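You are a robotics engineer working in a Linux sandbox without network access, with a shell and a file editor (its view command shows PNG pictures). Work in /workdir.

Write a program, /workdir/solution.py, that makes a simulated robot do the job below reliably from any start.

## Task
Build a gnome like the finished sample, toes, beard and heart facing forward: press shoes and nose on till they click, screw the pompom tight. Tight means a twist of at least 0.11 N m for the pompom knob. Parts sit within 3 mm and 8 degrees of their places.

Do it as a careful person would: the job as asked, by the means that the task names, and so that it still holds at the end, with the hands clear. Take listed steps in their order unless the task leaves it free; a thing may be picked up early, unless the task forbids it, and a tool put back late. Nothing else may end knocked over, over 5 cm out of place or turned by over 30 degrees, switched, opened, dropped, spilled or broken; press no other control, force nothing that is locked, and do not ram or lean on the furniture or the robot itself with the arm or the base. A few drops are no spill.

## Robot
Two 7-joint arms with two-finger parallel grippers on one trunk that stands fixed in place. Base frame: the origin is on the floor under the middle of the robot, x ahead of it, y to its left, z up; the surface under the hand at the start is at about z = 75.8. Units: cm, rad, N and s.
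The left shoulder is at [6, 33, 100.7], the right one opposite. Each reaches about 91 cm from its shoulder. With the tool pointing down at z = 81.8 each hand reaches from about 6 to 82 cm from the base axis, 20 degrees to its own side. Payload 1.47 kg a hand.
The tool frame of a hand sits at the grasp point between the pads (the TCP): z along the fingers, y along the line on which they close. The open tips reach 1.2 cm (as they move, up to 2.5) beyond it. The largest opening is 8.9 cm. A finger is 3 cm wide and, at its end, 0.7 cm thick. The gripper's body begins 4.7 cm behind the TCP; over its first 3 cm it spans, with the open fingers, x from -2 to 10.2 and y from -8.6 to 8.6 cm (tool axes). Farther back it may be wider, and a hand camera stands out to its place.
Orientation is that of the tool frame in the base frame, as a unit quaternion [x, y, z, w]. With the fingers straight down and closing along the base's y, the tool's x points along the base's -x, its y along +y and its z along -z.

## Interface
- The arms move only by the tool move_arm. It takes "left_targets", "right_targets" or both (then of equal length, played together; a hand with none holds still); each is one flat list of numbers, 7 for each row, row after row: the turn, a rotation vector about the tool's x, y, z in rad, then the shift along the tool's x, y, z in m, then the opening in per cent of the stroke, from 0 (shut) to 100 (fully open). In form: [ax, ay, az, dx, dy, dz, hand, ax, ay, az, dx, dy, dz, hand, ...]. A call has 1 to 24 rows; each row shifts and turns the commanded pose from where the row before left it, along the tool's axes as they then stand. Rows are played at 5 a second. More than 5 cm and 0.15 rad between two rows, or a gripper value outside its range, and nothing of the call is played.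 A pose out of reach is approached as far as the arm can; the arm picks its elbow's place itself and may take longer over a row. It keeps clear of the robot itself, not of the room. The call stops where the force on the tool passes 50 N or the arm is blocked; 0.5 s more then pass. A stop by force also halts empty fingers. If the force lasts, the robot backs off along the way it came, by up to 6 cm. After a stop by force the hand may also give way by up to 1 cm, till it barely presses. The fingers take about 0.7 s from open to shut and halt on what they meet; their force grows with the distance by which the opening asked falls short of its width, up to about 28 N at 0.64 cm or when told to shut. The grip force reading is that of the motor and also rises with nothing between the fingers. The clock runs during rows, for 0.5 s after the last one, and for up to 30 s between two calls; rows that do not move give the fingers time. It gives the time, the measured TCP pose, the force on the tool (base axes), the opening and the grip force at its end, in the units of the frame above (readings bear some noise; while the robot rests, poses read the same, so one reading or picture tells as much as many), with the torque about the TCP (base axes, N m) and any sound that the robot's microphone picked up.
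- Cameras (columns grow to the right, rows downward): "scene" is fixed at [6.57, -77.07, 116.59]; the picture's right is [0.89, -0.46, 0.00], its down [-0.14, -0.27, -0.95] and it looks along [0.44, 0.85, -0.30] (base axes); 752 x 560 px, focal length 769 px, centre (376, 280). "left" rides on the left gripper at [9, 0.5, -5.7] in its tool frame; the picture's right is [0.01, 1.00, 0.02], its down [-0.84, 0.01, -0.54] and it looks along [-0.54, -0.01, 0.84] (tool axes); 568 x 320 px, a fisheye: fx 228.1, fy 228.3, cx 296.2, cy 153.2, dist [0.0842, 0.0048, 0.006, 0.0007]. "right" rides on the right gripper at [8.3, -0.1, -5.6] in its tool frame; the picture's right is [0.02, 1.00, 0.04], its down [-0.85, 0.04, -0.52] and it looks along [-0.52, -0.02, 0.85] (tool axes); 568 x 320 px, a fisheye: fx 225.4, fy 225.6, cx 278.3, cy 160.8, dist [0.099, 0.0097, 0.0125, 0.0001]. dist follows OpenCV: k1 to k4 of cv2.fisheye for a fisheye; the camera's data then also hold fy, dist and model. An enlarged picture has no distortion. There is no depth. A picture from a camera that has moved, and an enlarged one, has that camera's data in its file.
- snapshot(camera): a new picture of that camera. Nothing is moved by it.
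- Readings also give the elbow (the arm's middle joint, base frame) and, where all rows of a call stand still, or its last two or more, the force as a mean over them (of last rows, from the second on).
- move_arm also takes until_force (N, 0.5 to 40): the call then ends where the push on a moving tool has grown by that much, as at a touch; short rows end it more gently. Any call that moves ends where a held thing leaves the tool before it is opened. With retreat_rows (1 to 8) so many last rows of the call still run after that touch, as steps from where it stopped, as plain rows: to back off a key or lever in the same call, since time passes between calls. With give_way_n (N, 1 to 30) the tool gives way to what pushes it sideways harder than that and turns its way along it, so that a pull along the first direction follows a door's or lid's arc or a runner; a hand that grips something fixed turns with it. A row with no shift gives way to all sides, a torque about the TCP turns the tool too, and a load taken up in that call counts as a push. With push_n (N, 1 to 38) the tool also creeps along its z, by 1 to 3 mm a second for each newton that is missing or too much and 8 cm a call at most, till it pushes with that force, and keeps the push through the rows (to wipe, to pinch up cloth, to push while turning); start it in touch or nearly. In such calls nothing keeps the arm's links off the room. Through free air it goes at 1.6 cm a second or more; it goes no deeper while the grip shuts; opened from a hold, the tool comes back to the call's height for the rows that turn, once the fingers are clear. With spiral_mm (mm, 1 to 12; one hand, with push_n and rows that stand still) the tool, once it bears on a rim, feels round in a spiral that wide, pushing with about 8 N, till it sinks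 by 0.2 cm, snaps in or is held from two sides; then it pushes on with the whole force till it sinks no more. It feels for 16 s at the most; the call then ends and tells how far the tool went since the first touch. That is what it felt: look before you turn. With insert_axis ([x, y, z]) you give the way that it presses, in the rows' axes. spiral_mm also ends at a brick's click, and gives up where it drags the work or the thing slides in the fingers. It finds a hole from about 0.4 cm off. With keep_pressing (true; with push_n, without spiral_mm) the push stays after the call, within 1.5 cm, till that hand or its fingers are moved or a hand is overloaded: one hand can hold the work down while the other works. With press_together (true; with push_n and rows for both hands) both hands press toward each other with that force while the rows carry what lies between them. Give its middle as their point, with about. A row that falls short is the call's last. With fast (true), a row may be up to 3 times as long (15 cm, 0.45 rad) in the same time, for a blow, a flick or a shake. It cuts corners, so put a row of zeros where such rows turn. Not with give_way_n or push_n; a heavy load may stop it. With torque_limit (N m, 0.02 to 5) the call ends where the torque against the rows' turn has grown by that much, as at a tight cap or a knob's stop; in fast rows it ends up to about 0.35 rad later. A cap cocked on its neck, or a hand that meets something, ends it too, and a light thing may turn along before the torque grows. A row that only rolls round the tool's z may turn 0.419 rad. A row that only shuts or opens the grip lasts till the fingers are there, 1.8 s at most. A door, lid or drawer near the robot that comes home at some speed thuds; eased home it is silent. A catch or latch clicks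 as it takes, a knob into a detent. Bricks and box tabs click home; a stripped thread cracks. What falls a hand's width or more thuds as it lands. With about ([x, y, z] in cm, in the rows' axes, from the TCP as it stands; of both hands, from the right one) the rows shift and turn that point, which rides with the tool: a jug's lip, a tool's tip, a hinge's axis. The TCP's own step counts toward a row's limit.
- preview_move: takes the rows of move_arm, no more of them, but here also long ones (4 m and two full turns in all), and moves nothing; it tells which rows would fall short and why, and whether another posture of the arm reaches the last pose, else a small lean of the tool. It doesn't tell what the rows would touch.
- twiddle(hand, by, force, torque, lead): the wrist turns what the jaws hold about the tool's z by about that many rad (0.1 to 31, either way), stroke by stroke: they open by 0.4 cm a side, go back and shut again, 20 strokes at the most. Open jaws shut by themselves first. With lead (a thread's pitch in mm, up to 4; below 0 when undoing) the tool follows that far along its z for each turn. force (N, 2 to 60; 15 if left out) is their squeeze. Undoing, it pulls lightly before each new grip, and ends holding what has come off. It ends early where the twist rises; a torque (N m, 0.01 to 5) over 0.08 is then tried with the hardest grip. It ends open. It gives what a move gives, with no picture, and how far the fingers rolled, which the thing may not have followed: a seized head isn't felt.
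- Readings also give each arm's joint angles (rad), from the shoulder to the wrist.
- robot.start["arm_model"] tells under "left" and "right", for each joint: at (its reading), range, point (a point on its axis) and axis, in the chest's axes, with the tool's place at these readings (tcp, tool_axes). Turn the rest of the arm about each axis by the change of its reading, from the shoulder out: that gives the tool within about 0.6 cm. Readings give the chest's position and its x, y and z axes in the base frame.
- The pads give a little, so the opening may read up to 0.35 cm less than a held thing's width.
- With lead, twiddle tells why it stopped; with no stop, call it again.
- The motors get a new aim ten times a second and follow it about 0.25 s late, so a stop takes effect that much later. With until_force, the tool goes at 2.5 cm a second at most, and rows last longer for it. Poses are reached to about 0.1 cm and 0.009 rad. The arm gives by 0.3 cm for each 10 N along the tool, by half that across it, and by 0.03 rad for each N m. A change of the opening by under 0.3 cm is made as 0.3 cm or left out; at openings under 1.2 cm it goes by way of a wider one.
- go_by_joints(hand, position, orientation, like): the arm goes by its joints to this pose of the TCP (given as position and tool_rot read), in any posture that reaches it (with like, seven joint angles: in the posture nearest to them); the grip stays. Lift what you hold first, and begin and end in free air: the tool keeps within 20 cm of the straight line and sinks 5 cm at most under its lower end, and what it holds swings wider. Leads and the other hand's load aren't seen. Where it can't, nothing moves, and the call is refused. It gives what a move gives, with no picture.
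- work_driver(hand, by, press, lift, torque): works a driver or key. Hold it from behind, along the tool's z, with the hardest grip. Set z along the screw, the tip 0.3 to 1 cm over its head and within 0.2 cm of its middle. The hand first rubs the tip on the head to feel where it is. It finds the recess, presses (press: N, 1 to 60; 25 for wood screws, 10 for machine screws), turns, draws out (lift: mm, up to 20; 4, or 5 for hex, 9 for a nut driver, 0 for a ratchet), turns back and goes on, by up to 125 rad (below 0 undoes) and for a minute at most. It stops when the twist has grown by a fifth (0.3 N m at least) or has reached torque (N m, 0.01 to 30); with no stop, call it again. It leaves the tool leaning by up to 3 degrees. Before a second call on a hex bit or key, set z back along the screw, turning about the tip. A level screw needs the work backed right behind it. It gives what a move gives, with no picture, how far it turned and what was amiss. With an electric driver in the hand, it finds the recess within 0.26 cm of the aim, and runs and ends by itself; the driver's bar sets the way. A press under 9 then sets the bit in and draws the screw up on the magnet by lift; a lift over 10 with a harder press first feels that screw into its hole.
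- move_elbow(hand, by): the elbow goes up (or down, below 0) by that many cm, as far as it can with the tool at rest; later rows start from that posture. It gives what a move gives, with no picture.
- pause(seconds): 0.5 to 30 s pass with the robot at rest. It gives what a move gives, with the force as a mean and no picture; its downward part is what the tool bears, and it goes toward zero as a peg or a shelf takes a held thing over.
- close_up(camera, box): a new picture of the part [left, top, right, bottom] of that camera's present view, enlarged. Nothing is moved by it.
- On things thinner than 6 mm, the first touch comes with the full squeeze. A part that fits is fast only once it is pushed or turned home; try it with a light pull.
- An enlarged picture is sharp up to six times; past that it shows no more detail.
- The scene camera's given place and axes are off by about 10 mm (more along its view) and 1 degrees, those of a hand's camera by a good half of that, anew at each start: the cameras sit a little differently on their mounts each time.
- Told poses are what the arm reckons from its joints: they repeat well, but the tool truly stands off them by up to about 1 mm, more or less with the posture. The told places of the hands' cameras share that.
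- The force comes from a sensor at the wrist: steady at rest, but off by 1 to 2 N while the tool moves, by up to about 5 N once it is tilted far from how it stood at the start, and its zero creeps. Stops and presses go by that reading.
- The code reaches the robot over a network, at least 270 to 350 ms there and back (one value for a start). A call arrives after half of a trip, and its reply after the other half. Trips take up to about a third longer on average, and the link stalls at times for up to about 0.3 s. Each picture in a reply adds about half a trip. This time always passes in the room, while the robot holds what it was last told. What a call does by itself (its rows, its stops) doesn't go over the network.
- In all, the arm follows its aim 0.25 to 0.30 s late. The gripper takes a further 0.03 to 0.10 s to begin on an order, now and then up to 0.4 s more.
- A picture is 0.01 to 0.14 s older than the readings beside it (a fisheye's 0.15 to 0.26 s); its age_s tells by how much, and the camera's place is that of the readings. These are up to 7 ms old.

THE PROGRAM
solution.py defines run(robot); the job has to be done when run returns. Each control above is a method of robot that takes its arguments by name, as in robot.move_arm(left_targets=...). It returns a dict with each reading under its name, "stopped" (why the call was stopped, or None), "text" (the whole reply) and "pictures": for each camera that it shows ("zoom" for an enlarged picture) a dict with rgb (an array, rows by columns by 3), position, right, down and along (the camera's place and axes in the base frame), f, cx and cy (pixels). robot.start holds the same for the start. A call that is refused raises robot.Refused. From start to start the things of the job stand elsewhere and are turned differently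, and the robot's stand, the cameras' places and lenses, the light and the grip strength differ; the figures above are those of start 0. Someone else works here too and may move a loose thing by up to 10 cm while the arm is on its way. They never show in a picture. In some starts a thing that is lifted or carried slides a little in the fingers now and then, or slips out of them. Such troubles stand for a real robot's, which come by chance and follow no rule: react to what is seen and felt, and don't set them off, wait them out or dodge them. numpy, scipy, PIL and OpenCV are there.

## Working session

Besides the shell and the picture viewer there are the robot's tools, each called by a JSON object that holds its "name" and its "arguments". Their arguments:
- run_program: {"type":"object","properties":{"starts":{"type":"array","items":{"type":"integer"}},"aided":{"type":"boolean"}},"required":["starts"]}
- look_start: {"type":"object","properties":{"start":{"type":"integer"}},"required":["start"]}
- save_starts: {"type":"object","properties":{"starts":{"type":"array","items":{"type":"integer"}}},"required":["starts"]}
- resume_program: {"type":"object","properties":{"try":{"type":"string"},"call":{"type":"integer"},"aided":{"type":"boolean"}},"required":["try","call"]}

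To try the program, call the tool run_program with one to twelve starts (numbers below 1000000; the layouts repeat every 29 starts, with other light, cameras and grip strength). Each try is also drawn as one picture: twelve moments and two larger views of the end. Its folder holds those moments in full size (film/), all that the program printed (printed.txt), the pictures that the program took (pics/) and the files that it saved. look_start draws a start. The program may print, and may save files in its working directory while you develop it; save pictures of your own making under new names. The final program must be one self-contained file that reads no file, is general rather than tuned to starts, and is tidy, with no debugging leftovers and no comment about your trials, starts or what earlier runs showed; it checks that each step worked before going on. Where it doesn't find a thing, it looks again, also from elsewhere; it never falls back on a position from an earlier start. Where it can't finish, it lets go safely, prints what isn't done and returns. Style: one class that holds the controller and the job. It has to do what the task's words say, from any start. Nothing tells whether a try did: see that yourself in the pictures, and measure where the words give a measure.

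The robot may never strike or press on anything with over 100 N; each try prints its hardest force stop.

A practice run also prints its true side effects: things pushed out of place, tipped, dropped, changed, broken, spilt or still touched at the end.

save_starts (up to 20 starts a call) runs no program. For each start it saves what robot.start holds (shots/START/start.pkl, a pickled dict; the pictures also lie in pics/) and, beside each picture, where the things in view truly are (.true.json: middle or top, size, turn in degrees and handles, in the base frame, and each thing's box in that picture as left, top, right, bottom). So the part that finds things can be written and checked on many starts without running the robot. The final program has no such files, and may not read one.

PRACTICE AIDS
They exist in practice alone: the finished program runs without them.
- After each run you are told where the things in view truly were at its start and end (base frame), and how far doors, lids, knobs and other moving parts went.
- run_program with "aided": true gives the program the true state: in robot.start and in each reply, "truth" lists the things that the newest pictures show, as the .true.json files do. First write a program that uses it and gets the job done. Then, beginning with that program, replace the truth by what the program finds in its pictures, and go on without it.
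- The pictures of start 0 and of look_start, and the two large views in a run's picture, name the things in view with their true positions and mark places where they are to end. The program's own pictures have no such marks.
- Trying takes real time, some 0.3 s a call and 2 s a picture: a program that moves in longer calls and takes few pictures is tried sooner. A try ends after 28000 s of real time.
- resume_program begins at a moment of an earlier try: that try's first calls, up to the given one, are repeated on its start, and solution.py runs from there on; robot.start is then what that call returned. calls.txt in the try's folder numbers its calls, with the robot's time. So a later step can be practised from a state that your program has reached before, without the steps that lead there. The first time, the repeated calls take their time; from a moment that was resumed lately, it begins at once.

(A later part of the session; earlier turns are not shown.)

```bash
cd /workdir/dev && sed -n 420,760p job.py
```

```text
        self.attach(name, self.parent[name], fit.pose)

    def glance(self, hand):
        """Makes sure, from where the hand is, that nobody has moved one of the tall things since the last survey."""
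        for name in () if self.surveyed else ("base", "body", "hat"):
            if self.parent[name] is None:
                view = self.look(hand, self.surface(self.family(name)), 1.5)
                fit = self.refine(name, [view], [0.002] * 3 + [0.2] * 3 + [0.01], self.pose(name))
                if fit.length > 12 and fit.support < 0.3:
                    raise Trouble("the %s is not where it was" % name)

    def check_hold(self, name, fresh=False, views=()):
        """Finds how the part sits in the fingers: a fresh grip centres and turns it, later it may slide between the pads."""
        hand, points = self.parent[name], self.surface(self.family(name))
        about, spread = self.pads(hand), [0.015, 0.04, 0.04, 0.12, 0.02, 0.12, 0.002]
        slides = [about[:3, [0, 2]] @ (4.5 * step[:2]) for step in FEELING[2:]]
        slides += [-drop * UP for drop in np.arange(2, 0.6 * (points[:, 2].max() - about[2, 3]) + 1.2, 0.7)]
        if fresh:
            about[:3, :3] = yawed(yaw_of(about @ frame(rotation=yawed(90))) - 90)
            spread, slides, self.swell[name] = [0.01, 0.01, 0.1, 0.03, 0.1, 0.03, 0.03], [], 0.0
        fit = self.refine(name, [*self.look_together(hand, points, 1.2), *views], spread, about, self.swell[name],
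                          [shifted(self.pose(name), slide) for slide in slides])
        if fit.support < 0.45:
            raise Trouble("the %s is not in the hand as it should be" % kind(name))
        self.attach(name, hand, fit.pose)
        self.swell[name] = fit.swell

    def sight(self, name):
        """Places the held part and the mouth of its seat against each other by close pictures of both."""
        mouth = self.seat(name) @ frame((0, 0, ENTRIES[kind(name)]))
        views = self.look_together(self.parent[name], mouth[None, :3, 3], 2.2)
        self.check_hold(name, views=views)
        fit = self.refine(host(name), views, [0.001, 0.001, 0.001, 0.08, 0.08, 0.03, 0.01], mouth)
        if fit.support > 0.6:
            self.attach(host(name), self.parent[host(name)], fit.pose)

    def overlook(self, hand, x, y, heading, slant, roll):
        """A wide picture from high up, looking `slant` degrees from straight down; from nearer by if x is out of reach."""
        arm, lens = self.arm[hand], self.lens[hand]
        rotation = pointing(arm.side * heading, slant - 32, arm.side * roll)
        tool = frame([x, arm.side * y, self.table + 40] - rotation @ self.mount[hand][:3, 3], rotation)
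        tools = np.array([shifted(tool, (-back, 0, 0)) for back in (0, 4, -4, 8, -8, 12, 16, 20)])
        joints, reached = posture_for(arm, tools)
        easy = reached & (comfort(arm, joints) > 0.1) & (self.body_gap(hand, self.posed(hand, joints)[1]) > 3)
        self.travel(hand, tools[easy.argmax()])
        self.move(hand, self.aim[hand], rest=0)
        return self.picture(hand, np.array([lens["cx"], lens["cy"]]), 140)

    def tour(self, hand, ahead):
        """Pictures of the hand's half of the table; its first tour also calibrates its camera."""
        self.grip(hand, FULL)
        if hand not in self.edge:
            self.edge[hand] = np.clip(mat_edge(self.overlook(hand, 40, 15, 20, 40, 0), self.table), 52, 80)
        views = [self.overlook(hand, self.edge[hand] + ahead + x, *rest) for x, *rest in TOUR]
        self.park(hand)
        if hand not in self.fix:
            self.fix[hand], mat = calibrate(views, self.table)
            self.table = np.median(mat[:, 2]) - MAT
            views = [view._replace(pose=view.pose @ self.fix[hand]) for view in views]
        return views

    def identify(self, name, views):
        """Seeks a missing thing in the views."""
        look, shape, views, found = LOOKS[kind(name)], self.pieces(self.family(name), name), self.covered(views, name), []
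        for rest in RESTS.get(name, [np.eye(4)]):
            for score, point in blobs(views, look.patches, self.table + carry(rest, look.mark)[2])[:3]:
                if score > max([look.merit] + [merit for merit, _ in found]):
                    fit = recognise(views, name, shape, rest, point)
                    found.append((score * fit.support ** 2, fit.pose))
        merit, pose = max(found, key=lambda entry: entry[0], default=(0, None))
        if merit > look.merit:
            self.attach(name, None, pose)

    def examine(self, name, point):
        """Looks from all round for the part near that point, where it may lie on any side; tells whether it is there."""
        hand, point, views = "left" if point[1] > 0 else "right", np.r_[point[:2], self.table], []
        self.attach(name, None, NOWHERE)
        for heading in (-45, -135, 135, 45):
            self.watch(hand, [name], carry(frame(point), lathe((1, 1.2), sides=4)), [self.arm[hand].side * heading], 35)
            views.append(self.look(hand, [point + UP], 2 + np.ptp(SKINS[kind(name)], axis=0).max() / 2))
        self.park(hand)
        fit = recognise_lying(self.covered(views, name), kind(name), self.pieces(self.family(name), name), point)
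        if fit.support > 0.6:
            self.attach(name, None, fit.pose)
        return fit.support > 0.6

    def search(self, name, views, tried):
        """Seeks a part that was moved or has fallen: looks closely at the spots of its colour that are not tried yet."""
        height = 3 if name in ("body", "hat", "beard") else 1.2
        points = [point for _, point in blobs(self.covered(views, name), LOOKS[kind(name)].patches[-1:], self.table + height)]
        for point in [point for point in points if all(np.linalg.norm(point - old) > 2 for old in tried)][:3]:
            tried.append(point)
            try:
                if self.examine(name, point):
                    return
            except Trouble as trouble:
                print(trouble)

    def survey(self):
        """Looks the table over, again and again from elsewhere till every thing is found."""
        views, first, tried = [], self.bench is None, {name: [] for name in THINGS}
        for ahead in (0, 6, -8):
            for hand in HANDS:
                self.park(hand)
            self.floor = self.table + 25
            views += [view for hand in HANDS for view in self.tour(hand, ahead)]
            for name in self.others("stand", *self.missing(), *self.done):
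                try:
                    self.measure(name, facing(views, self.pose(name)[:3, 3])[:5])
                except Trouble:
                    self.attach(name, None, NOWHERE)
            for name in self.missing():
                if first or name in ("base", "sample", "beard", "heart"):
                    self.identify(name, views)
            self.floor = self.table + 9
            for name in self.missing():
                if kind(name) in LYING and not {"base", "sample"} & set(self.missing()) and (ahead or not first):
                    self.search(name, views, tried[name])
            if not self.missing():
                break
        self.floor = self.table
        if set(self.missing()) - {"sample"}:
            raise Lost("cannot find: " + ", ".join(self.missing()))
        if self.on_stand("beard"):
            self.attach("stand", None, self.pose("beard"))
        if self.bench is None:
            self.bench = ConvexHull([self.pose(name)[:2, 3] for name in self.others("sample")]).equations
        self.clutter, self.surveyed = carve(views, self.solids(THINGS), self.table, self.spots(2)[:, :2]), True

    # ---- planning

    def run_cost(self, hand, lows, highs, opening, tree):
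        """How awkward the straight run between each pair of tool poses is, and the posture to begin it in."""
        arm, cost = self.arm[hand], np.full(len(lows), np.inf)
        upper, reached = posture_for(arm, highs)
        lower, also = solve_joints(arm, lows, upper, 12)
        easy = np.minimum(comfort(arm, upper), comfort(arm, lower))
        keep = np.flatnonzero(reached & also & (easy > 0.05) & (np.abs(upper - lower).max(1) < 1.0))
        if len(keep):
            body, fingers = hand_balls(round(opening, 1))
            gaps = []
            for share in (0, 0.2, 0.6, 1):
                tools, balls = self.posed(hand, lower[keep] + share * (upper - lower)[keep])
                tools[:, :3] = (lows + share * (highs - lows))[keep, :3]
                gaps.append([room(place_balls(tools, fingers), tree, self.table - 0.6), room(place_balls(tools, body), tree, self.table),
                             room(balls[:, 7:19], tree, self.table), self.body_gap(hand, balls)])
            finger, body, link, own = np.min(gaps, 0)
            passing = np.min([self.body_gap(hand, self.posed(hand, joints)[1]) for joints in np.linspace(self.joints(hand), upper[keep], 7)[3:]], 0)
            cost[keep] = (penalty(finger + 0.1, 1.2) + 3 * penalty(body - 0.3, 2.5) + 2 * penalty(link + 0.3, 3) + penalty(own, 4)
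                          + 2 * penalty(easy[keep] - 0.05, 0.4) + 0.02 * np.abs(upper[keep, 6]) + 0.15 * np.maximum(10 - passing, 0))
        for snag in self.snags[hand]:
            cost += 3 * np.exp(-8 * np.minimum(*(((joints - snag) ** 2).sum(1) for joints in (lower, upper))))
        return cost, upper

    def extend(self, reaches, poses, way, tree, spare=SPARE):
        """Goes on from each reach, in the same grasp, to the best of the part's poses; `way` leads from there to free air."""
        found = []
        for hand, width in sorted({(reach.hand, reach.grasp.width) for reach in reaches}):
            group = [reach for reach in reaches if (reach.hand, reach.grasp.width) == (hand, width)]
            lows = np.concatenate([poses @ reach.grasp.tool for reach in group])
            costs, postures = self.run_cost(hand, lows, way(lows), width + spare, tree)
            for reach, cost, joints in zip(group, costs.reshape(len(group), -1), postures.reshape(len(group), -1, 7)):
                k = cost.argmin()
                if cost[k] < np.inf:
                    found.append(Reach(reach.cost + cost[k], hand, reach.grasp, poses[k], way, joints[k], reach))
        return found

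    def to_rest(self, name, reaches, pose):
        """Extends the reaches to the part lying in that pose."""
        rise = {"body": 6.5, "hat": 7.5, "beard": 7.0}.get(name, 5.5)
        return self.extend(reaches, alike(name, pose), backed(2, rise), self.obstacles(name))

    def to_seat(self, name, reaches):
        """Extends the reaches to the part's seat on the base."""
        way, tree = raised(max(ENTRIES[kind(name)] + 2.2, 3.4 if name == "pompom" else 6.0)), self.obstacles(name)
        if self.parent[name] == "base" and name in ("body", "beard", "heart"):
            way = self.leaving(name, OFF_SEAT)
        gives = self.extend(reaches, alike(name, self.seat(name)), way, tree, 0.2)
        return [give for give in gives if name != "heart" or self.extend([give], give.pose[None], OFF_HEART, tree, 0.8)]

    def takes(self, name, grasps, hands=HANDS):
        """The ways to take up the part; one that is already on its seat is taken there."""
        return holds(grasps, hands) if self.parent[name] else self.to_rest(name, holds(grasps, hands), self.pose(name))

    def level_takes(self, name):
        """Further ways to take up a part that lies awkwardly."""
        grasps = level_grasps(kind(name), self.pose(name))
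        return self.extend(holds(grasps), self.pose(name)[None], OFF_TABLE, self.obstacles(name))

    def spots(self, spacing):
        """Places on the table among those where the parts lay."""
        grid = GRID[::round(spacing / CELL), ::round(spacing / CELL)].reshape(-1, 2)
        grid = grid[(grid @ self.bench[:, :2].T + self.bench[:, 2]).max(1) < 0]
        return np.c_[grid, np.full(len(grid), self.table)]

    def open_spots(self, name):
        """Yields a few spots with the most room round them."""
        spots = self.spots(2)
        space = np.minimum(self.obstacles(name).query(spots + UP)[0], 9) - 0.01 * np.linalg.norm(spots - self.pose(name)[:3, 3], axis=1)
        for _ in range(6):
            spot = spots[space.argmax()]
            space[np.linalg.norm(spots - spot, axis=1) < 9] = -9
            yield spot

    def rests(self, name):
        """Poses in which the part can be set down, each with a cost."""
        if name == "beard":
            return [(abs(yaw) / 60, self.pose("stand") @ frame(rotation=yawed(yaw))) for yaw in range(-90, 91, 15)]
        if name == "base":
            return [(0, frame((*self.pose(name)[:2, 3], self.table), yawed(yaw_of(self.pose(name)))))]
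        tree, rest, rests = self.obstacles(name), RESTS.get(name, [np.eye(4)])[0], []
        rest = shifted(rest, -carry(rest, MIDDLES[kind(name)]) * [1, 1, 0])
        for spot in self.open_spots(name):
            for yaw in range(0, 360, 360 if SYMMETRY[kind(name)] > 2 else 45):
                pose = frame(spot, yawed(yaw)) @ rest
                rests.append((3 * penalty(tree.query(carry(pose, SKINS[kind(name)]))[0].min() - 1, 3), pose))
        return [(cost, pose) for cost, pose in rests if cost < np.inf]

    def plan_rest(self, name, takes):
        """Where to set the part down, if possible so that it can go to its seat from there."""
        if name == "nose":
            holder = cheapest(self.takes("beard", LAYING_GRASPS))
            gives = holds(GRASPS[name], [OTHER[holder.hand]] if holder else HANDS)
        else:
            gives = self.to_seat(name, holds(GRASPS[kind(name)])) if name in SEATS else []
        plans = []
        for cost, pose in self.rests(name):
            put = cheapest(self.to_rest(name, takes, pose))
            if put:
                onward = cheapest(self.to_rest(name, gives, pose))
                cost += onward.cost - 0.02 * self.arm[onward.hand].side * pose[1, 3] if onward else 20
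                plans.append(put._replace(cost=cost + put.cost))
        return cheapest(plans) or self.plan_righting(name, takes)

    def plan_righting(self, name, takes):
        """How to set the part down as nearly upright as one of the grasps allows, if need be from just above the table."""
        tree, plans = self.obstacles(name), []
        places = np.array([frame(spot, yawed(yaw)) for spot in self.open_spots(name) for yaw in range(0, 360, 45)])
        places = places[tree.query(places[:, :3, 3] + UP)[0] > np.ptp(SKINS[kind(name)][:, 0]) / 2 + 1.5]
        tools = np.array([frame(rotation=pointing(0, tilt)) for tilt in range(-72, 50, 4)])
        for take in takes if len(places) else ():
            poses = tools @ inverse(take.grasp.tool)
            body, fingers = ((place_balls(tools, balls) @ [0, 0, 1, -1]).min(1) for balls in hand_balls(take.grasp.width))
            bottom = (poses[:, 2, :3] @ SKINS[kind(name)].T).min(1) + poses[:, 2, 3]
            drop = np.maximum(bottom - np.minimum(fingers - 0.1, body - 1.2), 0)
            lean = np.arccos(np.clip(poses[:, 2, :3] @ UPRIGHT.get(name, UP), -1, 1))
            costs = 3 * lean + 4 * (lean > (0.8 if kind(name) == "shoe" else 0.4)) + drop ** 2
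            k = costs.argmin()
            pose = shifted(poses[k], (drop[k] - bottom[k]) * UP - carry(poses[k], MIDDLES[kind(name)]) * [1, 1, 0])
            plans += self.extend([take._replace(cost=take.cost + costs[k])], places @ pose, OFF_TABLE, tree)
        if not plans:
            raise Trouble("no hand can move the %s" % kind(name))
        return cheapest(plans)

    def seat_cost(self, name):
        """How awkward the part's seat is to get at; the hat covers the rod, so the pompom's seat counts with it."""
        give = cheapest(self.to_seat(name, holds(GRASPS[kind(name)])))
        return (give.cost if give else np.inf) + (self.seat_cost("pompom") if name == "hat" else 0)

    def plan_base(self, name):
        """A place close by for the base from which the part's seat is within reach."""
        home, tree, places = self.pose("base"), self.obstacles("base"), []
        for distance, heading, yaw in product((2.5, 4.2, 7), range(90, 271, 45), (0,) if SYMMETRY[kind(name)] > 2 else (0, 20, -20)):
            pose = shifted(home, yawed(heading) @ (distance, 0, 0)) @ frame(rotation=yawed(yaw))
            self.attach("base", None, pose)
            cost = penalty(tree.query(self.surface(["base"]))[0].min() - 0.5, 2) + (distance / 4) ** 3 / 2 + abs(yaw) / 40
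            places.append((cost + self.seat_cost(name) if cost < np.inf else cost, pose))
        self.attach("base", None, home)
        cost, pose = min(places, key=lambda place: place[0])
        put = cheapest(self.to_rest("base", self.takes("base", ROD_GRASPS), pose))
        if cost == np.inf or not put:
            raise Trouble("no hand reaches the seat of the %s" % kind(name))
        return put

    def meeting(self, take, fetches, spots, lying):
        """The best place for the beard, taken that way and lying that way, and the other hand's reach to its peg."""
        holder, presser, tree, pairs = take.hand, OTHER[take.hand], self.obstacles("beard", "nose"), []
        first = place_balls(take.grasp.tool[None], np.vstack(hand_balls(take.grasp.width)))
        for fetch, spin in product(fetches, (0, 180)):
            nose = SEATS["nose"] @ frame(rotation=yawed(spin))
            second = place_balls((nose @ fetch.grasp.tool)[None], np.vstack(hand_balls(fetch.grasp.width)))
            pairs.append((take.cost + fetch.cost + 2 * penalty(ball_gap(first, second)[0] - 0.4, 2) + spin / 900, fetch, nose))
        cost, fetch, nose = min(pairs, key=lambda pair: pair[0], default=(np.inf, None, None))
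        if cost == np.inf or (place_balls(lying[None], first[0]) @ [0, 0, 1, -1]).min() < 0.3:
            return Reach(np.inf, holder, take.grasp), None
        places = np.array([frame(spot, yawed(yaw)) @ lying for spot, yaw in product(spots, range(0, 360, 30))])
        held, pressed = places @ take.grasp.tool, nose @ fetch.grasp.tool
        holding, first = self.run_cost(holder, held, raised(5)(held), take.grasp.width, self.obstacles("beard"))
        pressing, second = self.run_cost(presser, places @ pressed, places @ frame((6, 0, 0)) @ pressed, fetch.grasp.width, tree)
        balls = self.posed(holder, solve_joints(self.arm[holder], held, first, 8)[0])[1]
        costs = cost + holding + pressing + penalty(ball_gap(balls[:, 7:], self.posed(presser, second)[1][:, 7:]) - 3, 6)
        costs += penalty(tree.query(places[:, :3, 3])[0] - 4, 4)
        if fetch.joints is not None:
            swept = np.vstack(self.posed(presser, np.linspace(self.joints(presser), fetch.joints, 7)[3:])[1])
            costs += 2 * penalty(ball_gap(balls, swept) - 5, 6)
        k = costs.argmin()
        return (Reach(costs[k], holder, take.grasp, places[k], raised(5), first[k], take),
                Reach(0, presser, fetch.grasp, places[k] @ nose, raised(6, places[k, :3, 0]), second[k], fetch))

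    def plan_meeting(self):
        """How one hand holds the beard with its back on the table and the other brings the nose; None for both if they cannot."""
        spots, plans = self.spots(1), []
        space = self.obstacles("beard").query(spots + 2 * UP)[0]
        spots = thinned(spots[np.argsort(-space)[:1 + (space > 4.2).sum()]], 5)
        for holder, presser in OTHER.items():
            fetches = self.takes("nose", GRASPS["nose"], [presser])
            plans += [self.meeting(take, fetches, spots, lying) for take in self.takes("beard", LAYING_GRASPS, [holder]) for lying in ON_BACK]
        return min([plan for plan in plans if plan[0].cost < np.inf], key=lambda plan: plan[0].cost, default=(None, None))

    # ---- handling

    def grasp(self, name, take):
        """Looks at the part from close by and takes hold of it."""
        hand, grasp = take.hand, take.grasp
        spare = 0.8 if self.parent[name] else SPARE
        self.attach(name, self.parent[name], min(alike(name, self.pose(name)), key=lambda pose: np.abs(pose - take.pose).sum()))
        self.grip(hand, grasp.width + spare)
        self.travel(hand, self.leaving(name, take.way)(take.pose @ grasp.tool), take.joints)
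        self.measure(name, self.look_twice(hand, name))
        goal = self.pose(name) @ grasp.tool
        self.exit[hand] = self.leaving(name, take.way)(goal)
        self.withdraw(hand)
        self.glide(hand, shifted(goal, 0.6 * unit((self.aim[hand] - goal)[:3, 3])))
        if room(place_balls(goal[None], hand_balls(grasp.width)[1]), cKDTree(np.zeros((1, 3))), self.table)[0] < 0.1:
            self.settle(hand, shifted(goal, 0.25 * UP))
            self.feed(hand, shifted(goal, -0.15 * UP), 1.2, 0.1)
        else:
            self.settle(hand, goal)
        if abs(self.grip(hand, 0) - grasp.width) > min(0.5, grasp.width / 2):
            self.grip(hand, grasp.width + spare)
            raise Trouble("missed the %s" % kind(name))
        self.attach(name, hand)
        self.exit[hand] = take.way(self.aim[hand]) if spare < SPARE else shifted(self.aim[hand], 7 * UP)
        self.check_hold(name, fresh=True)

    def leaving(self, name, way):
        """The empty hand's way from the part to free air: the upright heart is in the way of fingers that rise."""
        return OFF_HEART if name == "heart" and self.parent[name] == "base" else way

    def release(self, name, parent, way):
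        hand = self.parent[name]
```

```bash
cd /workdir/dev && sed -n 760,1050p job.py
```

```text
        hand = self.parent[name]
        self.ease(hand)
        self.attach(name, parent)
        self.grip(hand, self.width(hand) + 0.8)
        self.exit[hand] = self.leaving(name, way)(self.aim[hand])
        self.withdraw(hand)

    def bring(self, name, give):
        """Takes up the part, unless it is held, and carries it to where it is lowered from."""
        if self.parent[name] != give.hand:
            self.grasp(name, give.before)
            self.glide(give.hand, self.exit[give.hand])
            self.glance(OTHER[give.hand])
        self.travel(give.hand, give.way(self.holding(name, give.pose)), give.joints)

    def set_down(self, name, put):
        """Brings the part to a resting place, by feel from higher up if it is unclear how it is held."""
        self.bring(name, put)
        hand, above = put.hand, 1.8
        try:
            self.check_hold(name)
        except Trouble:
            above = 5.0
        goal = self.holding(name, put.pose)
        self.exit[hand] = shifted(goal, 5.5 * UP)
        self.withdraw(hand)
        for aside in FEELING if put.pose[2, 3] > self.table + 6 and name == "beard" else FEELING[:1]:
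            self.settle(hand, shifted(goal, 2 * aside + above * UP))
            self.feed(hand, shifted(goal, 2 * aside - 0.6 * UP), 2.5, 0.25)
            if self.tool(hand)[2, 3] < goal[2, 3] + 0.7:
                return self.release(name, None, put.way)
        self.release(name, None, put.way)
        raise Trouble("the %s does not lie as it should" % kind(name))

    def insert(self, name, give):
        """Starts the held part on its peg or rod, or in its hole, feeling round if it does not go."""
        hand, entry = give.hand, ENTRIES[kind(name)]
        self.check_hold(name)
        self.measure(host(name), self.look_twice(hand, host(name)))
        self.exit[hand] = give.way(self.holding(name, self.seated(name)))
        self.withdraw(hand)
        self.glide(hand, self.holding(name, self.seated(name) @ frame((entry + 0.8) * UP)))
        for attempt, aside in enumerate(FEELING[:1] + FEELING):
            if attempt == (name != "heart") and not self.load(OTHER[hand]):
                self.post_watcher(name)
            self.sight(name)
            if np.linalg.norm(turn_of((self.local[name] @ give.grasp.tool)[:3, :3])[:2]) > 0.25:
                raise Trouble("the %s has tipped in the fingers" % kind(name))
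            seat = self.seated(name)
            self.settle(hand, self.holding(name, seat @ frame(aside + (entry + 0.3) * UP)))
            self.feed(hand, shifted(self.aim[hand], -0.95 * seat[:3, 2]), 2.5)
            if self.height(name) < entry - 0.3:
                return
            self.move(hand, shifted(self.aim[hand], 0.8 * seat[:3, 2]))
        raise Trouble("the %s does not go on" % kind(name))

    def lower(self, name, give):
        """Slides the part down to its seat and lets it go; the hat just above it, so as not to turn the beard."""
        hand = give.hand
        if self.height(name) > 2:
            self.glide(hand, shifted(self.aim[hand], (0.7 - self.height(name)) * UP))
        self.square(name)
        self.feed(hand, shifted(self.aim[hand], ((0.25 if name == "hat" else -0.8) - self.height(name)) * UP), 8 if name == "heart" else 2)
        if self.height(name) > 0.7:
            raise Trouble("the %s does not go down" % kind(name))
        self.release(name, "base", give.way)

    def square(self, name):
        """Turns the held part about its seat's axis till it faces forward."""
        if SYMMETRY[kind(name)] < 3:
            self.check_hold(name)
            pose, hand = self.pose(name), self.parent[name]
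            self.move(hand, pose @ frame(rotation=yawed(yaw_of(inverse(pose) @ self.seated(name)))) @ inverse(pose) @ self.aim[hand])

    def lay_back(self, hold):
        """Holds the beard with its back on the table, which bears the push on the nose."""
        self.bring("beard", hold)
        self.check_hold("beard")
        goal = self.holding("beard", hold.pose)
        self.glide(hold.hand, shifted(goal, 0.7 * UP))
        self.feed(hold.hand, shifted(goal, -0.9 * UP), 2.5)

    def shoulder(self, name):
        """Takes the part on its peg anew where it narrows, so that the fingers do not slide down it."""
        hand = self.parent[name]
        self.ease(hand)
        width, tool = self.width(hand), inverse(self.local[name])
        rise = SHOULDER - carry(tool, (0, 0, fingertip(width))) @ tool[:3, 2] / tool[2, 2]
        self.attach(name, host(name))
        self.grip(hand, width + 0.8)
        self.settle(hand, self.pose(name) @ frame(rise * UP, yawed(90 - (yaw_of(tool) + 90) % 180)) @ tool)
        self.grip(hand, width - 0.45)
        self.attach(name, hand)

    def press(self, name, give):
        """Presses the part onto its peg till it clicks."""
        hand, clicks, axis = give.hand, self.clicks, self.seat(name)[:3, 2]
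        self.square(name)
        self.feed(hand, shifted(self.aim[hand], -(self.height(name) + 0.6) * axis), 3)
        self.shoulder(name)
        if self.clicks == clicks:
            self.feed(hand, shifted(self.aim[hand], -4.5 * axis), 36, 0.3)
        self.release(name, host(name), give.way)
        if self.clicks > clicks:
            self.clicked.add(name)
            self.done.add(name)

    def steady(self, hand):
        """Presses the base onto the table with the shut fingers, if the hand can get there; tells whether it does."""
        sweep = carry(self.tool(OTHER[hand]), lathe((12, -11), (12, -2)))
        tree = cKDTree(np.vstack([self.obstacles().data, sweep]))
        hold = cheapest(self.extend(holds(STEADYING_GRASPS, [hand]), alike("body", self.pose("base")), backed(6), tree, 0))
        if hold:
            self.grip(hand, 0)
            self.travel(hand, hold.way(hold.pose @ hold.grasp.tool), hold.joints)
            self.glide(hand, hold.pose @ hold.grasp.tool)
        return bool(hold) and self.bear_down(hand)

    def bear_down(self, hand):
        """Sets the steadying fingers down afresh; tells whether they press."""
        self.ease(hand)
        self.move(hand, shifted(self.aim[hand], 0.4 * UP))
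        return self.feed(hand, shifted(self.aim[hand], -3.2 * UP), 15, 0.3) > 10

    def turn_left(self, hand):
        """How far the wrist can still turn clockwise."""
        return 2.8 + self.arm[hand].side * self.joints(hand)[6]

    def spin(self, hand, angle, **options):
        count = 1 + int(abs(angle) / 0.4)
        return self.play(hand, [[0, 0, angle / count, 0, 0, 0]] * count, self.aim[hand] @ frame(rotation=turn([0, 0, angle])), **options)

    def regrip(self, hand, steadied):
        """Lets go of the pompom, turns the wrist back and takes it again, centred on the rod and clear of the hat."""
        helper = OTHER[hand]
        self.grip(hand, 4.3)
        pushes = [self.force(helper)]
        self.spin(hand, self.turn_left(hand) - 5.5)
        pushes.append(self.force(helper))
        self.settle(hand, frame((self.seat("pompom") @ GRASPS["pompom"][0].tool)[:3, 3], self.aim[hand][:3, :3]))
        pushes.append(self.force(helper))
        if steadied and (np.linalg.norm(np.ptp(pushes, axis=0)) > 2 or pushes[-1][2] < 8):
            self.bear_down(helper)
        if self.grip(hand, 0) < 2.5:
            raise Trouble("the pompom is not on the rod")

    def screw(self, give):
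        """Screws the pompom down stroke by stroke, and tightens it till the wrist feels enough twist at rest."""
        hand, firm = give.hand, 0
        self.attach("pompom", "base")
        try:
            self.grip(hand, 4.3)
            zero, steadied = self.twist(hand), self.steady(OTHER[hand])
            push = 3 if steadied else 8
            for _ in range(14):
                self.regrip(hand, steadied)
                if self.spin(hand, self.turn_left(hand) - 0.9, rest=0, push_n=push, torque_limit=0.08):
                    if steadied:
                        self.bear_down(OTHER[hand])
                    for _ in range(10):
                        self.spin(hand, 0.07, rest=0, **{} if steadied else {"push_n": push})
                        firm += self.twist(hand) - zero >= TIGHT
                        if firm == 2:
                            return
            raise Trouble("the pompom does not get tight")
        finally:
            self.grip(hand, 4.3)
            self.exit[hand] = give.way(self.aim[hand])
            self.withdraw(hand)

    def inspect(self, name):
        """Checks by pictures from two sides that the part sits right, and that those before it still do."""
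        holder, views = host(name), []
        self.attach(name, holder, self.seated(name))
        parts = [part for part in self.family(holder)[1:] if self.faults[part] < 3]
        telling = [part for part in parts if part not in ("body", "beard", "hat")] or [name]
        points = np.array([self.surface([part]).mean(0) for part in telling])
        hand = "left" if points[:, 1].mean() > 0 else "right"
        for aside in (-40, 40):
            self.watch(hand, telling, points, [yaw_of(self.pose(holder)) + 180 + aside], 50)
            views.append(self.look(hand, self.surface(self.family(holder)), 1.0))
        self.park(hand)
        self.measure(holder, views)
        self.done.add(name)
        for part in parts:
            self.judge(part, views)

    def judge(self, name, views):
        """Counts a fault against a part that does not sit right, and has it fitted again unless it has clicked on for good."""
        self.faults[name] += 1
        self.done -= {name} - self.clicked
        self.measure(name, views)
        off, firm = inverse(self.seated(name)) @ self.pose(name), name in self.clicked
        if firm or name not in CLICKING and np.linalg.norm(off[:3, 3]) < 0.3:
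            self.attach(name, host(name), self.seated(name) @ frame(rotation=off[:3, :3]))
            if abs(yaw_of(off)) < (8 if firm else 5):
                self.done.add(name)
                self.faults[name] -= 1

    def make_way(self, name):
        """Moves the base or the part to where a hand can bring them together."""
        if name != "nose" and self.seat_cost(name) == np.inf:
            self.set_down("base", self.plan_base(name))
        else:
            takes = self.takes(name, GRASPS[kind(name)] + SHIFTING_GRASPS.get(kind(name), []))
            self.set_down(name, self.plan_rest(name, takes or self.level_takes(name)))
        self.clear_hands()

    def stand_up(self, name):
        """Turns a fallen part toward its feet, or takes the beard back to its stand, and looks how it has come to lie."""
        tree, grasps = cKDTree(self.surface(self.family(name), name)), ROLLING_GRASPS[kind(name)]
        gaps = room(place_balls(np.array([grasp.tool for grasp in grasps]), np.vstack(hand_balls(grasps[0].width))), tree)
        takes = self.takes(name, [grasp for grasp, gap in zip(grasps, gaps) if gap > -0.12])
        self.set_down(name, self.plan_rest(name, takes) if name == "beard" else self.plan_righting(name, takes + self.level_takes(name)))
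        self.clear_hands()
        if not self.on_stand(name) and not self.examine(name, carry(self.pose(name), MIDDLES[kind(name)])):
            raise Trouble("the %s has rolled off" % kind(name))

    def install(self, name):
        """Fits one part, or makes way for it if no hand can bring it to its seat."""
        for part in (host(name), name):
            if self.fallen(part):
                return self.stand_up(part)
        grasps = GRASPS[kind(name)]
        if name == "beard" and self.parent[name]:
            grasps = TURNING_GRASPS + ([] if self.parent["hat"] else grasps)
        hold, give = self.plan_meeting() if name == "nose" else (None, cheapest(self.to_seat(name, self.takes(name, grasps))))
        if not give and self.parent[name]:
            self.faults[name] = 3
            return self.done.add(name)
        if not give or name == "hat" and self.seat_cost(name) == np.inf:
            return self.make_way(name)
        if hold:
            self.lay_back(hold)
        if self.parent[name]:
            self.grasp(name, give)
        else:
            self.bring(name, give)
            self.insert(name, give)
        if name == "pompom":
            self.screw(give)
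        else:
            (self.press if name in CLICKING else self.lower)(name, give)
        self.clear_hands()
        self.inspect(name)

    def clear_hands(self):
        """Lets go of what the hands hold, on its seat or at a resting place, and parks them."""
        for hand in sorted(HANDS, key=lambda hand: ("beard" in self.load(hand), bool(self.load(hand)))):
            for name in filter(self.engaged, self.load(hand)[:1]):
                self.release(name, host(name), OFF_SEAT)
            self.withdraw(hand)
            for name in self.load(hand)[:1]:
                self.set_down(name, self.plan_rest(name, holds([Grasp(inverse(self.local[name]), round(self.width(hand), 1), 0)], [hand])))
            self.park(hand)

    def give_up(self):
        """Clears the hands; what cannot be taken to a resting place is lowered till it touches."""
        with suppress(Trouble):
            self.clear_hands()
        for hand in HANDS:
            for name in self.load(hand)[:1]:
                with suppress(Trouble):
                    self.move(hand, shifted(self.aim[hand], (self.table - self.surface([name])[:, 2].min()) * UP), step=1, until_force=5)
                    self.release(name, None, OFF_SEAT)

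    def build(self):
        tries, unsure = Counter(), True
        while (name := next((name for name in SEATS if name not in self.done), None)) and tries[name] < 14:
            tries[name] += 1
            try:
                self.surveyed = False
                if unsure:
                    self.clear_hands()
                    if self.parent[name] is None and name in ("nose", "pompom"):
                        self.attach(name, None, NOWHERE)
                    self.survey()
                unsure = True
                self.install(name)
                unsure = False
            except Trouble as trouble:
                tries[name] += 6 * isinstance(trouble, Lost)
                print("%s: %s" % (name, trouble))
        self.give_up()
        left = [name for name in SEATS if name not in self.done or self.faults[name] >= 3]
        print("not done: " + ", ".join(left) if left else "the gnome is built")
```

```bash
cd /workdir/dev && cat geo.py && cat aid.py && cat mk.sh stop.py rundev.py lg.sh st.py
```

```text
FULL = 8.88
TABLE = 75.8
MAT = 0.3
NOWHERE = np.eye(4)
ROUGH_HAND = np.array([(0, 0, -1, 3.5), (0, 4, -6, 4.5), (0, -4, -6, 4.5), (0, 0, -12, 6), (9, 0, -8, 2.5), (0, 3.5, -1, 3), (0, -3.5, -1, 3)])

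def box_balls(box):
    """Balls (x, y, z, radius) that fill a rounded box."""
    radius = box[6] + min(box[3:6].min(), 0.5)
    spans = [np.linspace(-half, half, 1 + int(np.ceil(2 * half / max(1.2 * radius, 0.6) - 1e-6))) for half in box[3:6] + box[6] - radius]
    centres = np.stack(np.meshgrid(*spans), -1).reshape(-1, 3) + box[:3]
    return np.c_[centres, np.full(len(centres), radius)]

@lru_cache
def hand_balls(opening):
    """The hand as balls in the tool frame: its body, and its fingers."""
    filled = [box_balls(box) for box in hand_boxes(opening)]
    return np.vstack([filled[k] for k in (0, 1, 2, 3, 4, 5, 9, 13)]), np.vstack([filled[k] for k in (6, 7, 8, 10, 11, 12)])

def place_balls(tools, balls):
    centres = balls[:, :3] @ tools[:, :3, :3].transpose(0, 2, 1) + tools[:, None, :3, 3]
    return np.concatenate([centres, np.broadcast_to(balls[:, 3:], centres.shape[:2] + (1,))], 2)

def room(balls, tree, floor=-np.inf):
    """The least gap from each set of balls to the tree's points and to the floor."""
    gap = np.minimum(tree.query(balls[..., :3], distance_upper_bound=11)[0], balls[..., 2] - floor)
    return (gap - balls[..., 3]).min(-1, initial=9)

def thinned(points, spacing):
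    return points[np.unique(np.floor(points / spacing), axis=0, return_index=True)[1]]

def skin(pieces):
    """Points all over the surface of the pieces."""
    triangles = np.vstack([piece.points[ConvexHull(piece.points).simplices] for piece in pieces])
    shares = np.array([(a, b, 8 - a - b) for a in range(9) for b in range(9 - a)]) / 8
    return thinned((shares @ triangles).reshape(-1, 3), 0.4)

SLICE = turned((7.1, 0), (7.1, 2.15))
BULK = {"heart": [block((0, 0, 9.9), np.array((0.7, 0.25, 1.3)))], "base": [SLICE], "sample": [SLICE, turned((6.5, 2.2), (4, 11.5))]}
SKINS = {name: skin(shape + BULK.get(name, [])) for name, shape in SHAPES.items()}

MIDDLES = {name: (points.min(0) + points.max(0)) / 2 for name, points in SKINS.items()}

def lying_poses(name, balance, headings):
    """The poses in which the part, balanced at that point, can come to rest after tipping toward these headings."""
    planes = ConvexHull(np.vstack([piece.points for piece in SHAPES[name]]) - balance).equations
    downs = np.array([pointing(heading, tilt)[:, 2] for tilt in (0, 180, *range(45, 180, 15)) for heading in headings])
    for _ in range(3):
        faces = planes[(downs @ (planes[:, :3] / -planes[:, 3:]).T).argmax(1)]
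        downs = faces[:, :3]
    poses = []
    for *down, depth in faces:
        if all(pose[2, :3] @ down > -0.98 for pose in poses):
            rotation = turn([0, np.arccos(np.clip(-down[2], -1, 1)), 0]) @ turn([0, 0, -np.arctan2(down[1], down[0])])
            poses.append(frame(-depth * UP - rotation @ balance, rotation))
    return poses

LYING = {"shoe": lying_poses("shoe", (0.5, 0, 0.85), (90, 270)), "beard": lying_poses("beard", (0.6, 0, 0.8), range(0, 360, 30)),
         "nose": lying_poses("nose", (0, 0, 0.9), [0]), "pompom": lying_poses("pompom", (0, 0, 1.3), [0]),
         "body": lying_poses("body", (0, 0, 3.3), [0]), "hat": lying_poses("hat", (0, 0, 3.1), [0]), "heart": [frame((0, 0, 0.6), ALONG_X)]}

Grasp = namedtuple("Grasp", "tool width cost")

def pinch(width, height, lowest, heading, tilt, cost=0.0, ahead=0.0, at=np.eye(4)):
    """A grasp across a part's z axis at that height, with the fingertips no lower than `lowest`."""
    sin, cos = abs(np.sin(rad(tilt))), np.cos(rad(tilt))
    depth = (height - lowest - (1.5 - ahead * np.sign(tilt)) * sin + 0.45 * (sin + cos - 1)) / cos
    rotation = pointing(heading, tilt)
    return Grasp(at @ frame(height * UP - rotation @ [ahead, 0, fingertip(width) - depth], rotation), width, cost)

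def stick_grasp(tilt):
    """The corners of the fingers on the heart's stick, so that it can be stood up."""
    rotation = pointing(180, tilt)
    corner = rotation @ [-1.05, 0, fingertip(0.6) - 0.45]
    return Grasp(frame([0, 0, 6.6] - corner, rotation), 0.6, abs(tilt - 45) / 60)

def rolling_grasps(width, centre, depth, headings):
    """Grasps from all round closing lines through that point, which lies that deep between the pads."""
    return [Grasp(frame(centre, pointing(heading, tilt)) @ frame((ahead, 0, depth - fingertip(width))), width, abs(ahead) / 3)
            for heading, tilt, ahead in product(headings, range(0, 360, 12), (-0.9, 0, 0.9))]

def level_grasps(name, pose):
    """Grasps from above with a level closing line, in whatever pose the part lies."""
    points, grasps = carry(pose, np.vstack([piece.points for piece in SHAPES[name][:2]])), []
    for heading in range(0, 360, 15):
        across = points @ yawed(heading)[:, 1]
        near, far = (points[np.abs(across - end) < 0.04].mean(0) for end in (across.min(), across.max()))
        askew = np.arccos(min(unit(far - near) @ yawed(heading)[:, 1], 1))
        grasps += [Grasp(inverse(pose) @ tool, width, cost + 0.5 + 5 * askew)
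                   for tool, width, cost in rolling_grasps(round(5 * np.ptp(across)) / 5, (near + far) / 2, 0.5, [heading]) if tool[2, 2] < -0.6 and width < 7]
    return grasps

GRASPS = {
    "shoe": [pinch(2.5, 1.1, 0.3, 180 + off, tilt, abs(tilt - 5) / 40, 0.005 * tilt - 0.1) for off in (-7, 7) for tilt in (0, 7, 14, 21)]
            + [pinch(2.5, 1.1, 0.3, off, tilt, 0.5 + abs(tilt) / 40, 0.1) for off in (-7, 7) for tilt in (0, -7, -14)],
    "nose": [pinch(2.2, 0.9, 0.3, 0, tilt, abs(tilt) / 40, 0.03 * tilt) for tilt in (0, 12, -12, 24, -24)],
    "pompom": [pinch(3.0, 1.3, 0.4, 0, 0)],
    "body": [pinch(5.6, 3.9, 2.3, 0, tilt, abs(tilt - 42) / 50, -0.3) for tilt in (38, 42, 46, 50)],
    "hat": [pinch(4.2, 4.8, 4.2, 0, tilt, abs(tilt) / 20) for tilt in (0, 10, -10)],
    "beard": [pinch(5.6, 1.7, 0.6, back + off, tilt, abs(tilt - 42) / 50 + abs(off) / 100, -0.3)
              for back in (0, 180) for off in (0, 15, -15, 30, -30) for tilt in (38, 42, 46)],
    "heart": [stick_grasp(tilt) for tilt in (45, 35, 55)],
}
LAYING_GRASPS = [pinch(5.6, 1.5, 0.55, heading, tilt, abs(tilt) / 100) for heading, tilt in ((0, -28), (0, -44), (180, 0), (180, 14), (180, 28))]
ROD_GRASPS = [pinch(0.8, 18.5, 17.5, heading, tilt, abs(tilt) / 50, 0.02 * tilt) for heading in range(0, 360, 30) for tilt in (15, -15, 35, -35)]
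TURNING_GRASPS = [Grasp(frame((4.0, 0, 1.4), pointing(180, tilt)) @ frame((0.95 - tilt / 130, 0, 0.45 - fingertip(2.2))), 2.2, abs(tilt - 45) / 60)
                  for tilt in (20, 32, 45, 60)]
SHIFTING_GRASPS = {
    "shoe": [pinch(2.5, 1.1, 0.3, heading, tilt, abs(tilt) / 50, 0.02 * tilt) for heading, tilt in ((0, 14), (0, 28), (180, -14), (180, -28))]
            + [pinch(3.8, 1.1, 0.35, heading, tilt, 0.8 + abs(tilt) / 50, 0.03 * tilt, frame((0.65, 0, 0)))
               for heading in (90, 270) for tilt in (0, 12, -12, 24, -24)],
    "pompom": [pinch(3.0, 1.3, 0.4, 0, tilt, abs(tilt) / 50, 0.025 * tilt) for tilt in (15, -15, 30, -30)],
    "hat": [pinch(4.2, 4.8, 3.9, 0, tilt, abs(tilt) / 20, 0.025 * tilt) for tilt in (25, -25)],
    "body": [pinch(5.6, 4.9, 3.6, 0, tilt, abs(tilt) / 50) for tilt in (0, 20, -20)],
    "beard": [pinch(5.6, 1.5, 0.55, heading, tilt, abs(tilt) / 50) for heading in (0, 180) for tilt in (0, 12, -12, 24, -24)],
    "heart": [pinch(0.6, 0.6, 0.25, heading, 0, 0.3, at=frame((0.6, 0, along), ALONG_X.T)) for heading in (0, 180) for along in (6.5, 4.5)],
}
ROLLING_GRASPS = {
    "shoe": rolling_grasps(3.8, (0.65, 0, 0.7), 0.5, (90, 270)),
    "nose": rolling_grasps(2.2, (0, 0, 0.9), 0.5, [0]),
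    "pompom": rolling_grasps(3.0, (0, 0, 1.3), 0.6, [0]),
    "body": rolling_grasps(5.6, (0, 0, 3.3), 1.2, [0]),
    "hat": rolling_grasps(5.8, (0, 0, 1.1), 0.8, [0]),
    "beard": rolling_grasps(5.6, (0, 0, 1.6), 0.8, [back + off for back in (0, 180) for off in (0, 20, -20, 40, -40)]),
}
STEADYING_GRASPS = [pinch(0.0, 2.8, 2.8, heading, tilt, abs(abs(tilt) - 30) / 50, 1.2 * np.sign(tilt), frame((5.4, 0, 0)))
                    for heading in range(0, 360, 45) for tilt in (30, -30, -45) if tilt * np.cos(rad(heading)) < 1]

def kind(name):
    return name.rstrip("12")

def alike(name, pose):
    """The poses in which the part looks the same."""
    count = SYMMETRY[kind(name)]
    return np.array([pose @ frame(rotation=yawed(360 * k / count)) for k in range(count)])

def penalty(margin, enough):
    return np.where(margin > 0, np.maximum(1 - margin / enough, 0) ** 2, np.inf)

def raised(height, axis=UP):
    """The way along the axis by that much."""
    return lambda tools: shifted(tools, height * axis)

def backed(length, rise=0):
    """The way back along the fingers, and up."""
    return lambda tools: shifted(tools, rise * UP) @ frame((0, 0, -length))

import pickle,time,traceback
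np.set_printoptions(suppress=True,linewidth=200,precision=2)
def column(xy,z0,z1,r):
    return lathe(*[(0.01,z1),(r,z1),(r,z0)],at=frame((*xy,0)),sides=int(8+r*8))
KEYS={'log slice base':'base','gnome body':'body','gnome beard':'beard','gnome hat':'hat','heart pick':'heart','gnome shoe':'shoe','gnome nose':'nose','pompom knob':'pompom','finished sample gnome':'sample','drying stand':'stand','sample sign':'sign'}
def truth_poses(T):
    out={}
    for t in T:
        key=KEYS.get(t['name'])
        if key is None or 'size' not in t: continue
        if key=='shoe': key='shoe2' if 'shoe1' in out else 'shoe1'
        p=frame((*t['centre'][:2],t['foot_top_z'][0]),yawed(t['yaw']-90))
        if key[:4]=='shoe': p=p@frame((-0.65,0,0))
        if key=='beard': p=p@frame((-0.6,0,4.3))
        if key=='heart': p=frame(t['centre'],p[:3,:3]@ALONG_X)@frame((0,0,-5.95))
        out[key]=p
    return out

class Dev(GnomeBuilder):
    def __init__(self,robot):
        self.log,self.pics,self.fits,self.n,self.marks,self.ids=[],[],[],0,[],[]
        self.out=open('log.txt','w'); self.truth=None
        super().__init__(robot)
    def say(self,*a): print('#%d t%.0f'%(self.n,self.state['t']),*a,file=self.out,flush=True)
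    def call(self,control,**a):
        self.n+=1
        try: stopped=super().call(control,**a)
        except Refusal as e: self.say('-- refused',e,a if control!='move_arm' else ''); raise
        r=self.state
        self.log.append((self.n,control,a,{k:v for k,v in r.items() if k not in('pictures','text','truth')}))
        extra=[l[:110] for l in r['text'].split('\n') if l.strip() and not l.startswith(('stops so far','head pan','t:','left_','right_','chest','left joints','right joints'))]
        if extra:
            h=a.get('hand') or ('left' if 'left_targets' in a else 'right'); self.show(h,'   '+control[:4],extra)
        return stopped
    def show(self,h,tag='',extra=()):
        r=self.state
        self.say(tag,h[0],np.array(r[h+'_position']),'F',r[h+'_contact_force'],'tw %.2f'%self.twist(h),'w',r[h+'_grip_width'],*extra)
    def picture(self,hand,middle,half):
        zoom=self.robot.close_up
        class R:
            def close_up(_,**a): r=zoom(**a); self.truth=r.get('truth'); return r
        robot,self.robot=self.robot,R()
        try: v=super().picture(hand,middle,half)
        finally: self.robot=robot
        self.n+=1; self.ids.append(v.rgb)
        if any(t['name'] in KEYS and 'size' in t and t['centre'][2]<60 for t in self.truth or []): raise SystemError('on the floor')
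        self.pics.append(dict(jpg=cv2.imencode('.jpg',v.rgb[...,::-1],[1,92])[1],pose=v.pose,f=v.f,centre=v.centre,tag='#%d'%self.n,hand=hand,tool={h:self.tool(h) for h in HANDS},width={h:self.width(h) for h in HANDS},fixed=hand in self.fix,balls=self.posed(OTHER[hand],self.joints(OTHER[hand]))[1][0,7:20],truth=self.truth))
        return v
    def against(self,name,pose):
        P=[p for n,p in truth_poses(self.truth or []).items() if kind(n)==kind(name)]
        T=[t for t in self.truth or [] if KEYS.get(t['name'])==kind(name) and 'size' in t]
        if not T: return ''
        c=carry(pose,CENTRES[kind(name)]); t=min(T,key=lambda t:np.linalg.norm(c-t['centre']))
        return 'err %s'%(c-t['centre']).round(1)+(' %.0f'%((yaw_of(pose)-t['yaw']+270)%360-180) if SYMMETRY[kind(name)]<3 else '')
    def refine(self,name,views,spread,about,swell=0.0,guesses=()):
        before=self.pose(name); f=super().refine(name,views,spread,about,swell,guesses)
        idx=[[k for k,p in enumerate(self.ids) if p is v.rgb][0] for v in views]
        self.fits.append(dict(name=name,idx=idx,before=before,fit=tuple(f),spread=spread,about=about,swell=swell,poses={n:self.pose(n) for n in THINGS},family=self.family(name),eyes=[v.pose for v in views]))
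        d=inverse(before)@f.pose
        self.say('  fit%d'%(len(self.fits)-1),name,self.parent[name],f.pose[:3,3].round(2),'%.1f'%yaw_of(f.pose),'d',d[:3,3].round(2),np.degrees(turn_of(d[:3,:3])).round(1),'sup %.2f len %.0f'%f[2:],self.against(name,f.pose))
        return f
    def identify(self,name,views):
        super().identify(name,views); self.say('  found',name,self.pose(name)[:3,3],'%.0f'%yaw_of(self.pose(name)),'up',self.pose(name)[2,:3])
    def tour(self,hand,ahead):
        v=super().tour(hand,ahead); self.say('  tour',hand,'edge %.0f table %.2f'%(self.edge[hand],self.table)); return v
    def feed(self,hand,goal,limit,step=0.2):
        k=len(self.log); p0=self.tool(hand)[:3,3]; f0=self.force(hand); ax=unit((goal-self.aim[hand])[:3,3])
        push=super().feed(hand,goal,limit,step)
        self.say('  feed',' '.join('%.2f:%.0f'%((r[hand+'_position']-p0)@ax,(f0-r[hand+'_contact_force'])@ax) for *_,r in self.log[k:]),*['h %.2f'%self.height(n) for n in self.load(hand)[:1]])
        return push
    def spin(self,hand,angle,**o):
        s=super().spin(hand,angle,**o)
        if angle>0: self.show(hand,'  spin %.2f'%angle)
        return s
    def mark(self,what):
        self.say('==',what)
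        self.marks.append((self.n,pickle.dumps({k:getattr(self,k) for k in 'aim exit opening lens mount fix edge table floor parent local clutter bench faults swell clicks clicked done snags'.split() if k!='lens'})))
    def install(self,name):
        self.mark(name)
        if name==self.stop: raise SystemError('enough')
        try: super().install(name)
        except Trouble as e: self.say('!!',e); raise
    surveys=0; most=5; stop=None
    def survey(self):
        self.surveys+=1
        if self.surveys>self.most: raise SystemError('too many surveys')
        super().survey()
    def post_watcher(self,name): self.say('-- watcher'); super().post_watcher(name); self.say('  shift',self.watcher)
    def examine(self,name,point):
        k=len(self.pics); ok=super().examine(name,point); p=self.pose(name)
        T=[(t['centre'],t.get('tilt')) for t in self.truth or [] if KEYS.get(t['name'])==kind(name) and 'size' in t]
        self.fits.append(dict(name=name,idx=list(range(k,len(self.pics))),before=frame(point),fit=(p,0,0,0),poses={n:self.pose(n) for n in THINGS},family=self.family(name)))
        self.say('-- examine%d'%(len(self.fits)-1),name,point.round(1),ok,carry(p,CENTRES[kind(name)]).round(1),'tilt %.0f'%np.degrees(np.arccos(np.clip(p[2,2],-1,1))),'true',T); return ok
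    def inspect(self,name): self.say('  inspect'); super().inspect(name)
    def shoulder(self,name): h=self.parent[name]; super().shoulder(name); self.show(h,'  shoulder')
    def bear_down(self,h): self.say('-- bear'); return super().bear_down(h)
    def grip(self,hand,opening):
        w=super().grip(hand,opening)
        if opening==0 and w>.2: self.show(hand,'  grip',['G',self.state[hand+'_grasp_force'],'tilt %.0f'%np.degrees(np.arcsin(-self.tool(hand)[2,0]))])
        return w
    def clear_hands(self):
        try: super().clear_hands()
        except Trouble as e: self.say('!! clear',e); raise
    def set_down(self,name,takes):
        self.say('-- set down',name); super().set_down(name,takes)
    def save(self):
        pickle.dump({'pics':self.pics,'log':self.log,'truth':self.robot.start.get('truth'),'fix':self.fix,'mount':self.mount,'fits':self.fits,'marks':self.marks,'lens':{h:{k:v for k,v in l.items() if k!='rgb'} for h,l in self.lens.items()}},open('data.pkl','wb'))
CENTRES={'base':(0,0,10.72),'sample':(0,0,11.5),'body':(0,0,3.3),'hat':(0,0,4.4),'beard':(.55,0,-.85),'heart':(0,0,5.95),'shoe':(.65,0,1.05),'nose':(0,0,1),'pompom':(0,0,1.4)}
#!/bin/sh
cd /workdir/dev; cat core.py vis.py geo.py det.py job.py "$@" > ../solution.py
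Dev.stop='beard'
def run(robot):
    c=Dev(robot)
    try: c.build()
    except SystemError as e: print(e)
    finally: c.say('end'); c.save()
#!/bin/sh
# compact log: lg.sh run start
sed -e 's/stops so far: [0-9]*, the hardest at [0-9]* N//' /workdir/runs/$(printf %03d $1)_start$2/log.txt | grep -vE '^#[0-9]+ t[0-9]+ +(move|go_b) .* w [0-9.]+ *$' | grep -v ' found ' | sed -e 's/  */ /g; s/-0\. /0 /g; s/0\. /0 /g; s/\[ /[/g; s/ \]/]/g' | cut -c1-170
# one line per start: tries per insertion, troubles, weakest supports
import sys,re,glob
for f in sorted(glob.glob(f'/workdir/runs/{int(sys.argv[1]):03d}_start*/log.txt')):
    o=f.split('start')[1][:-8]+':'; 
    for l in open(f):
        w=l.split()
        if w[2]=='==': o+=' |'+w[3][:2]+w[3][-1]
        elif w[2]=='feed' and w[-2]=='h':
            o+='x' if int(w[-3].split(':')[1])>=2 and .6<float(w[-1])<19.6 else '.'
        elif w[2]=='!!': o+=' <%s %s>'%(w[0],' '.join(w[3:])[:34])
        elif w[2]=='--': o+='['+w[3][:2]+']'
        elif 'snap' in l: o+='*'
        elif w[2][:3]=='fit':
            s=float(w[w.index('sup')+1])
            if s<.66: o+=' (%s %s %.2f)'%(w[2][3:],w[3][:3],s)
    print(o)
```

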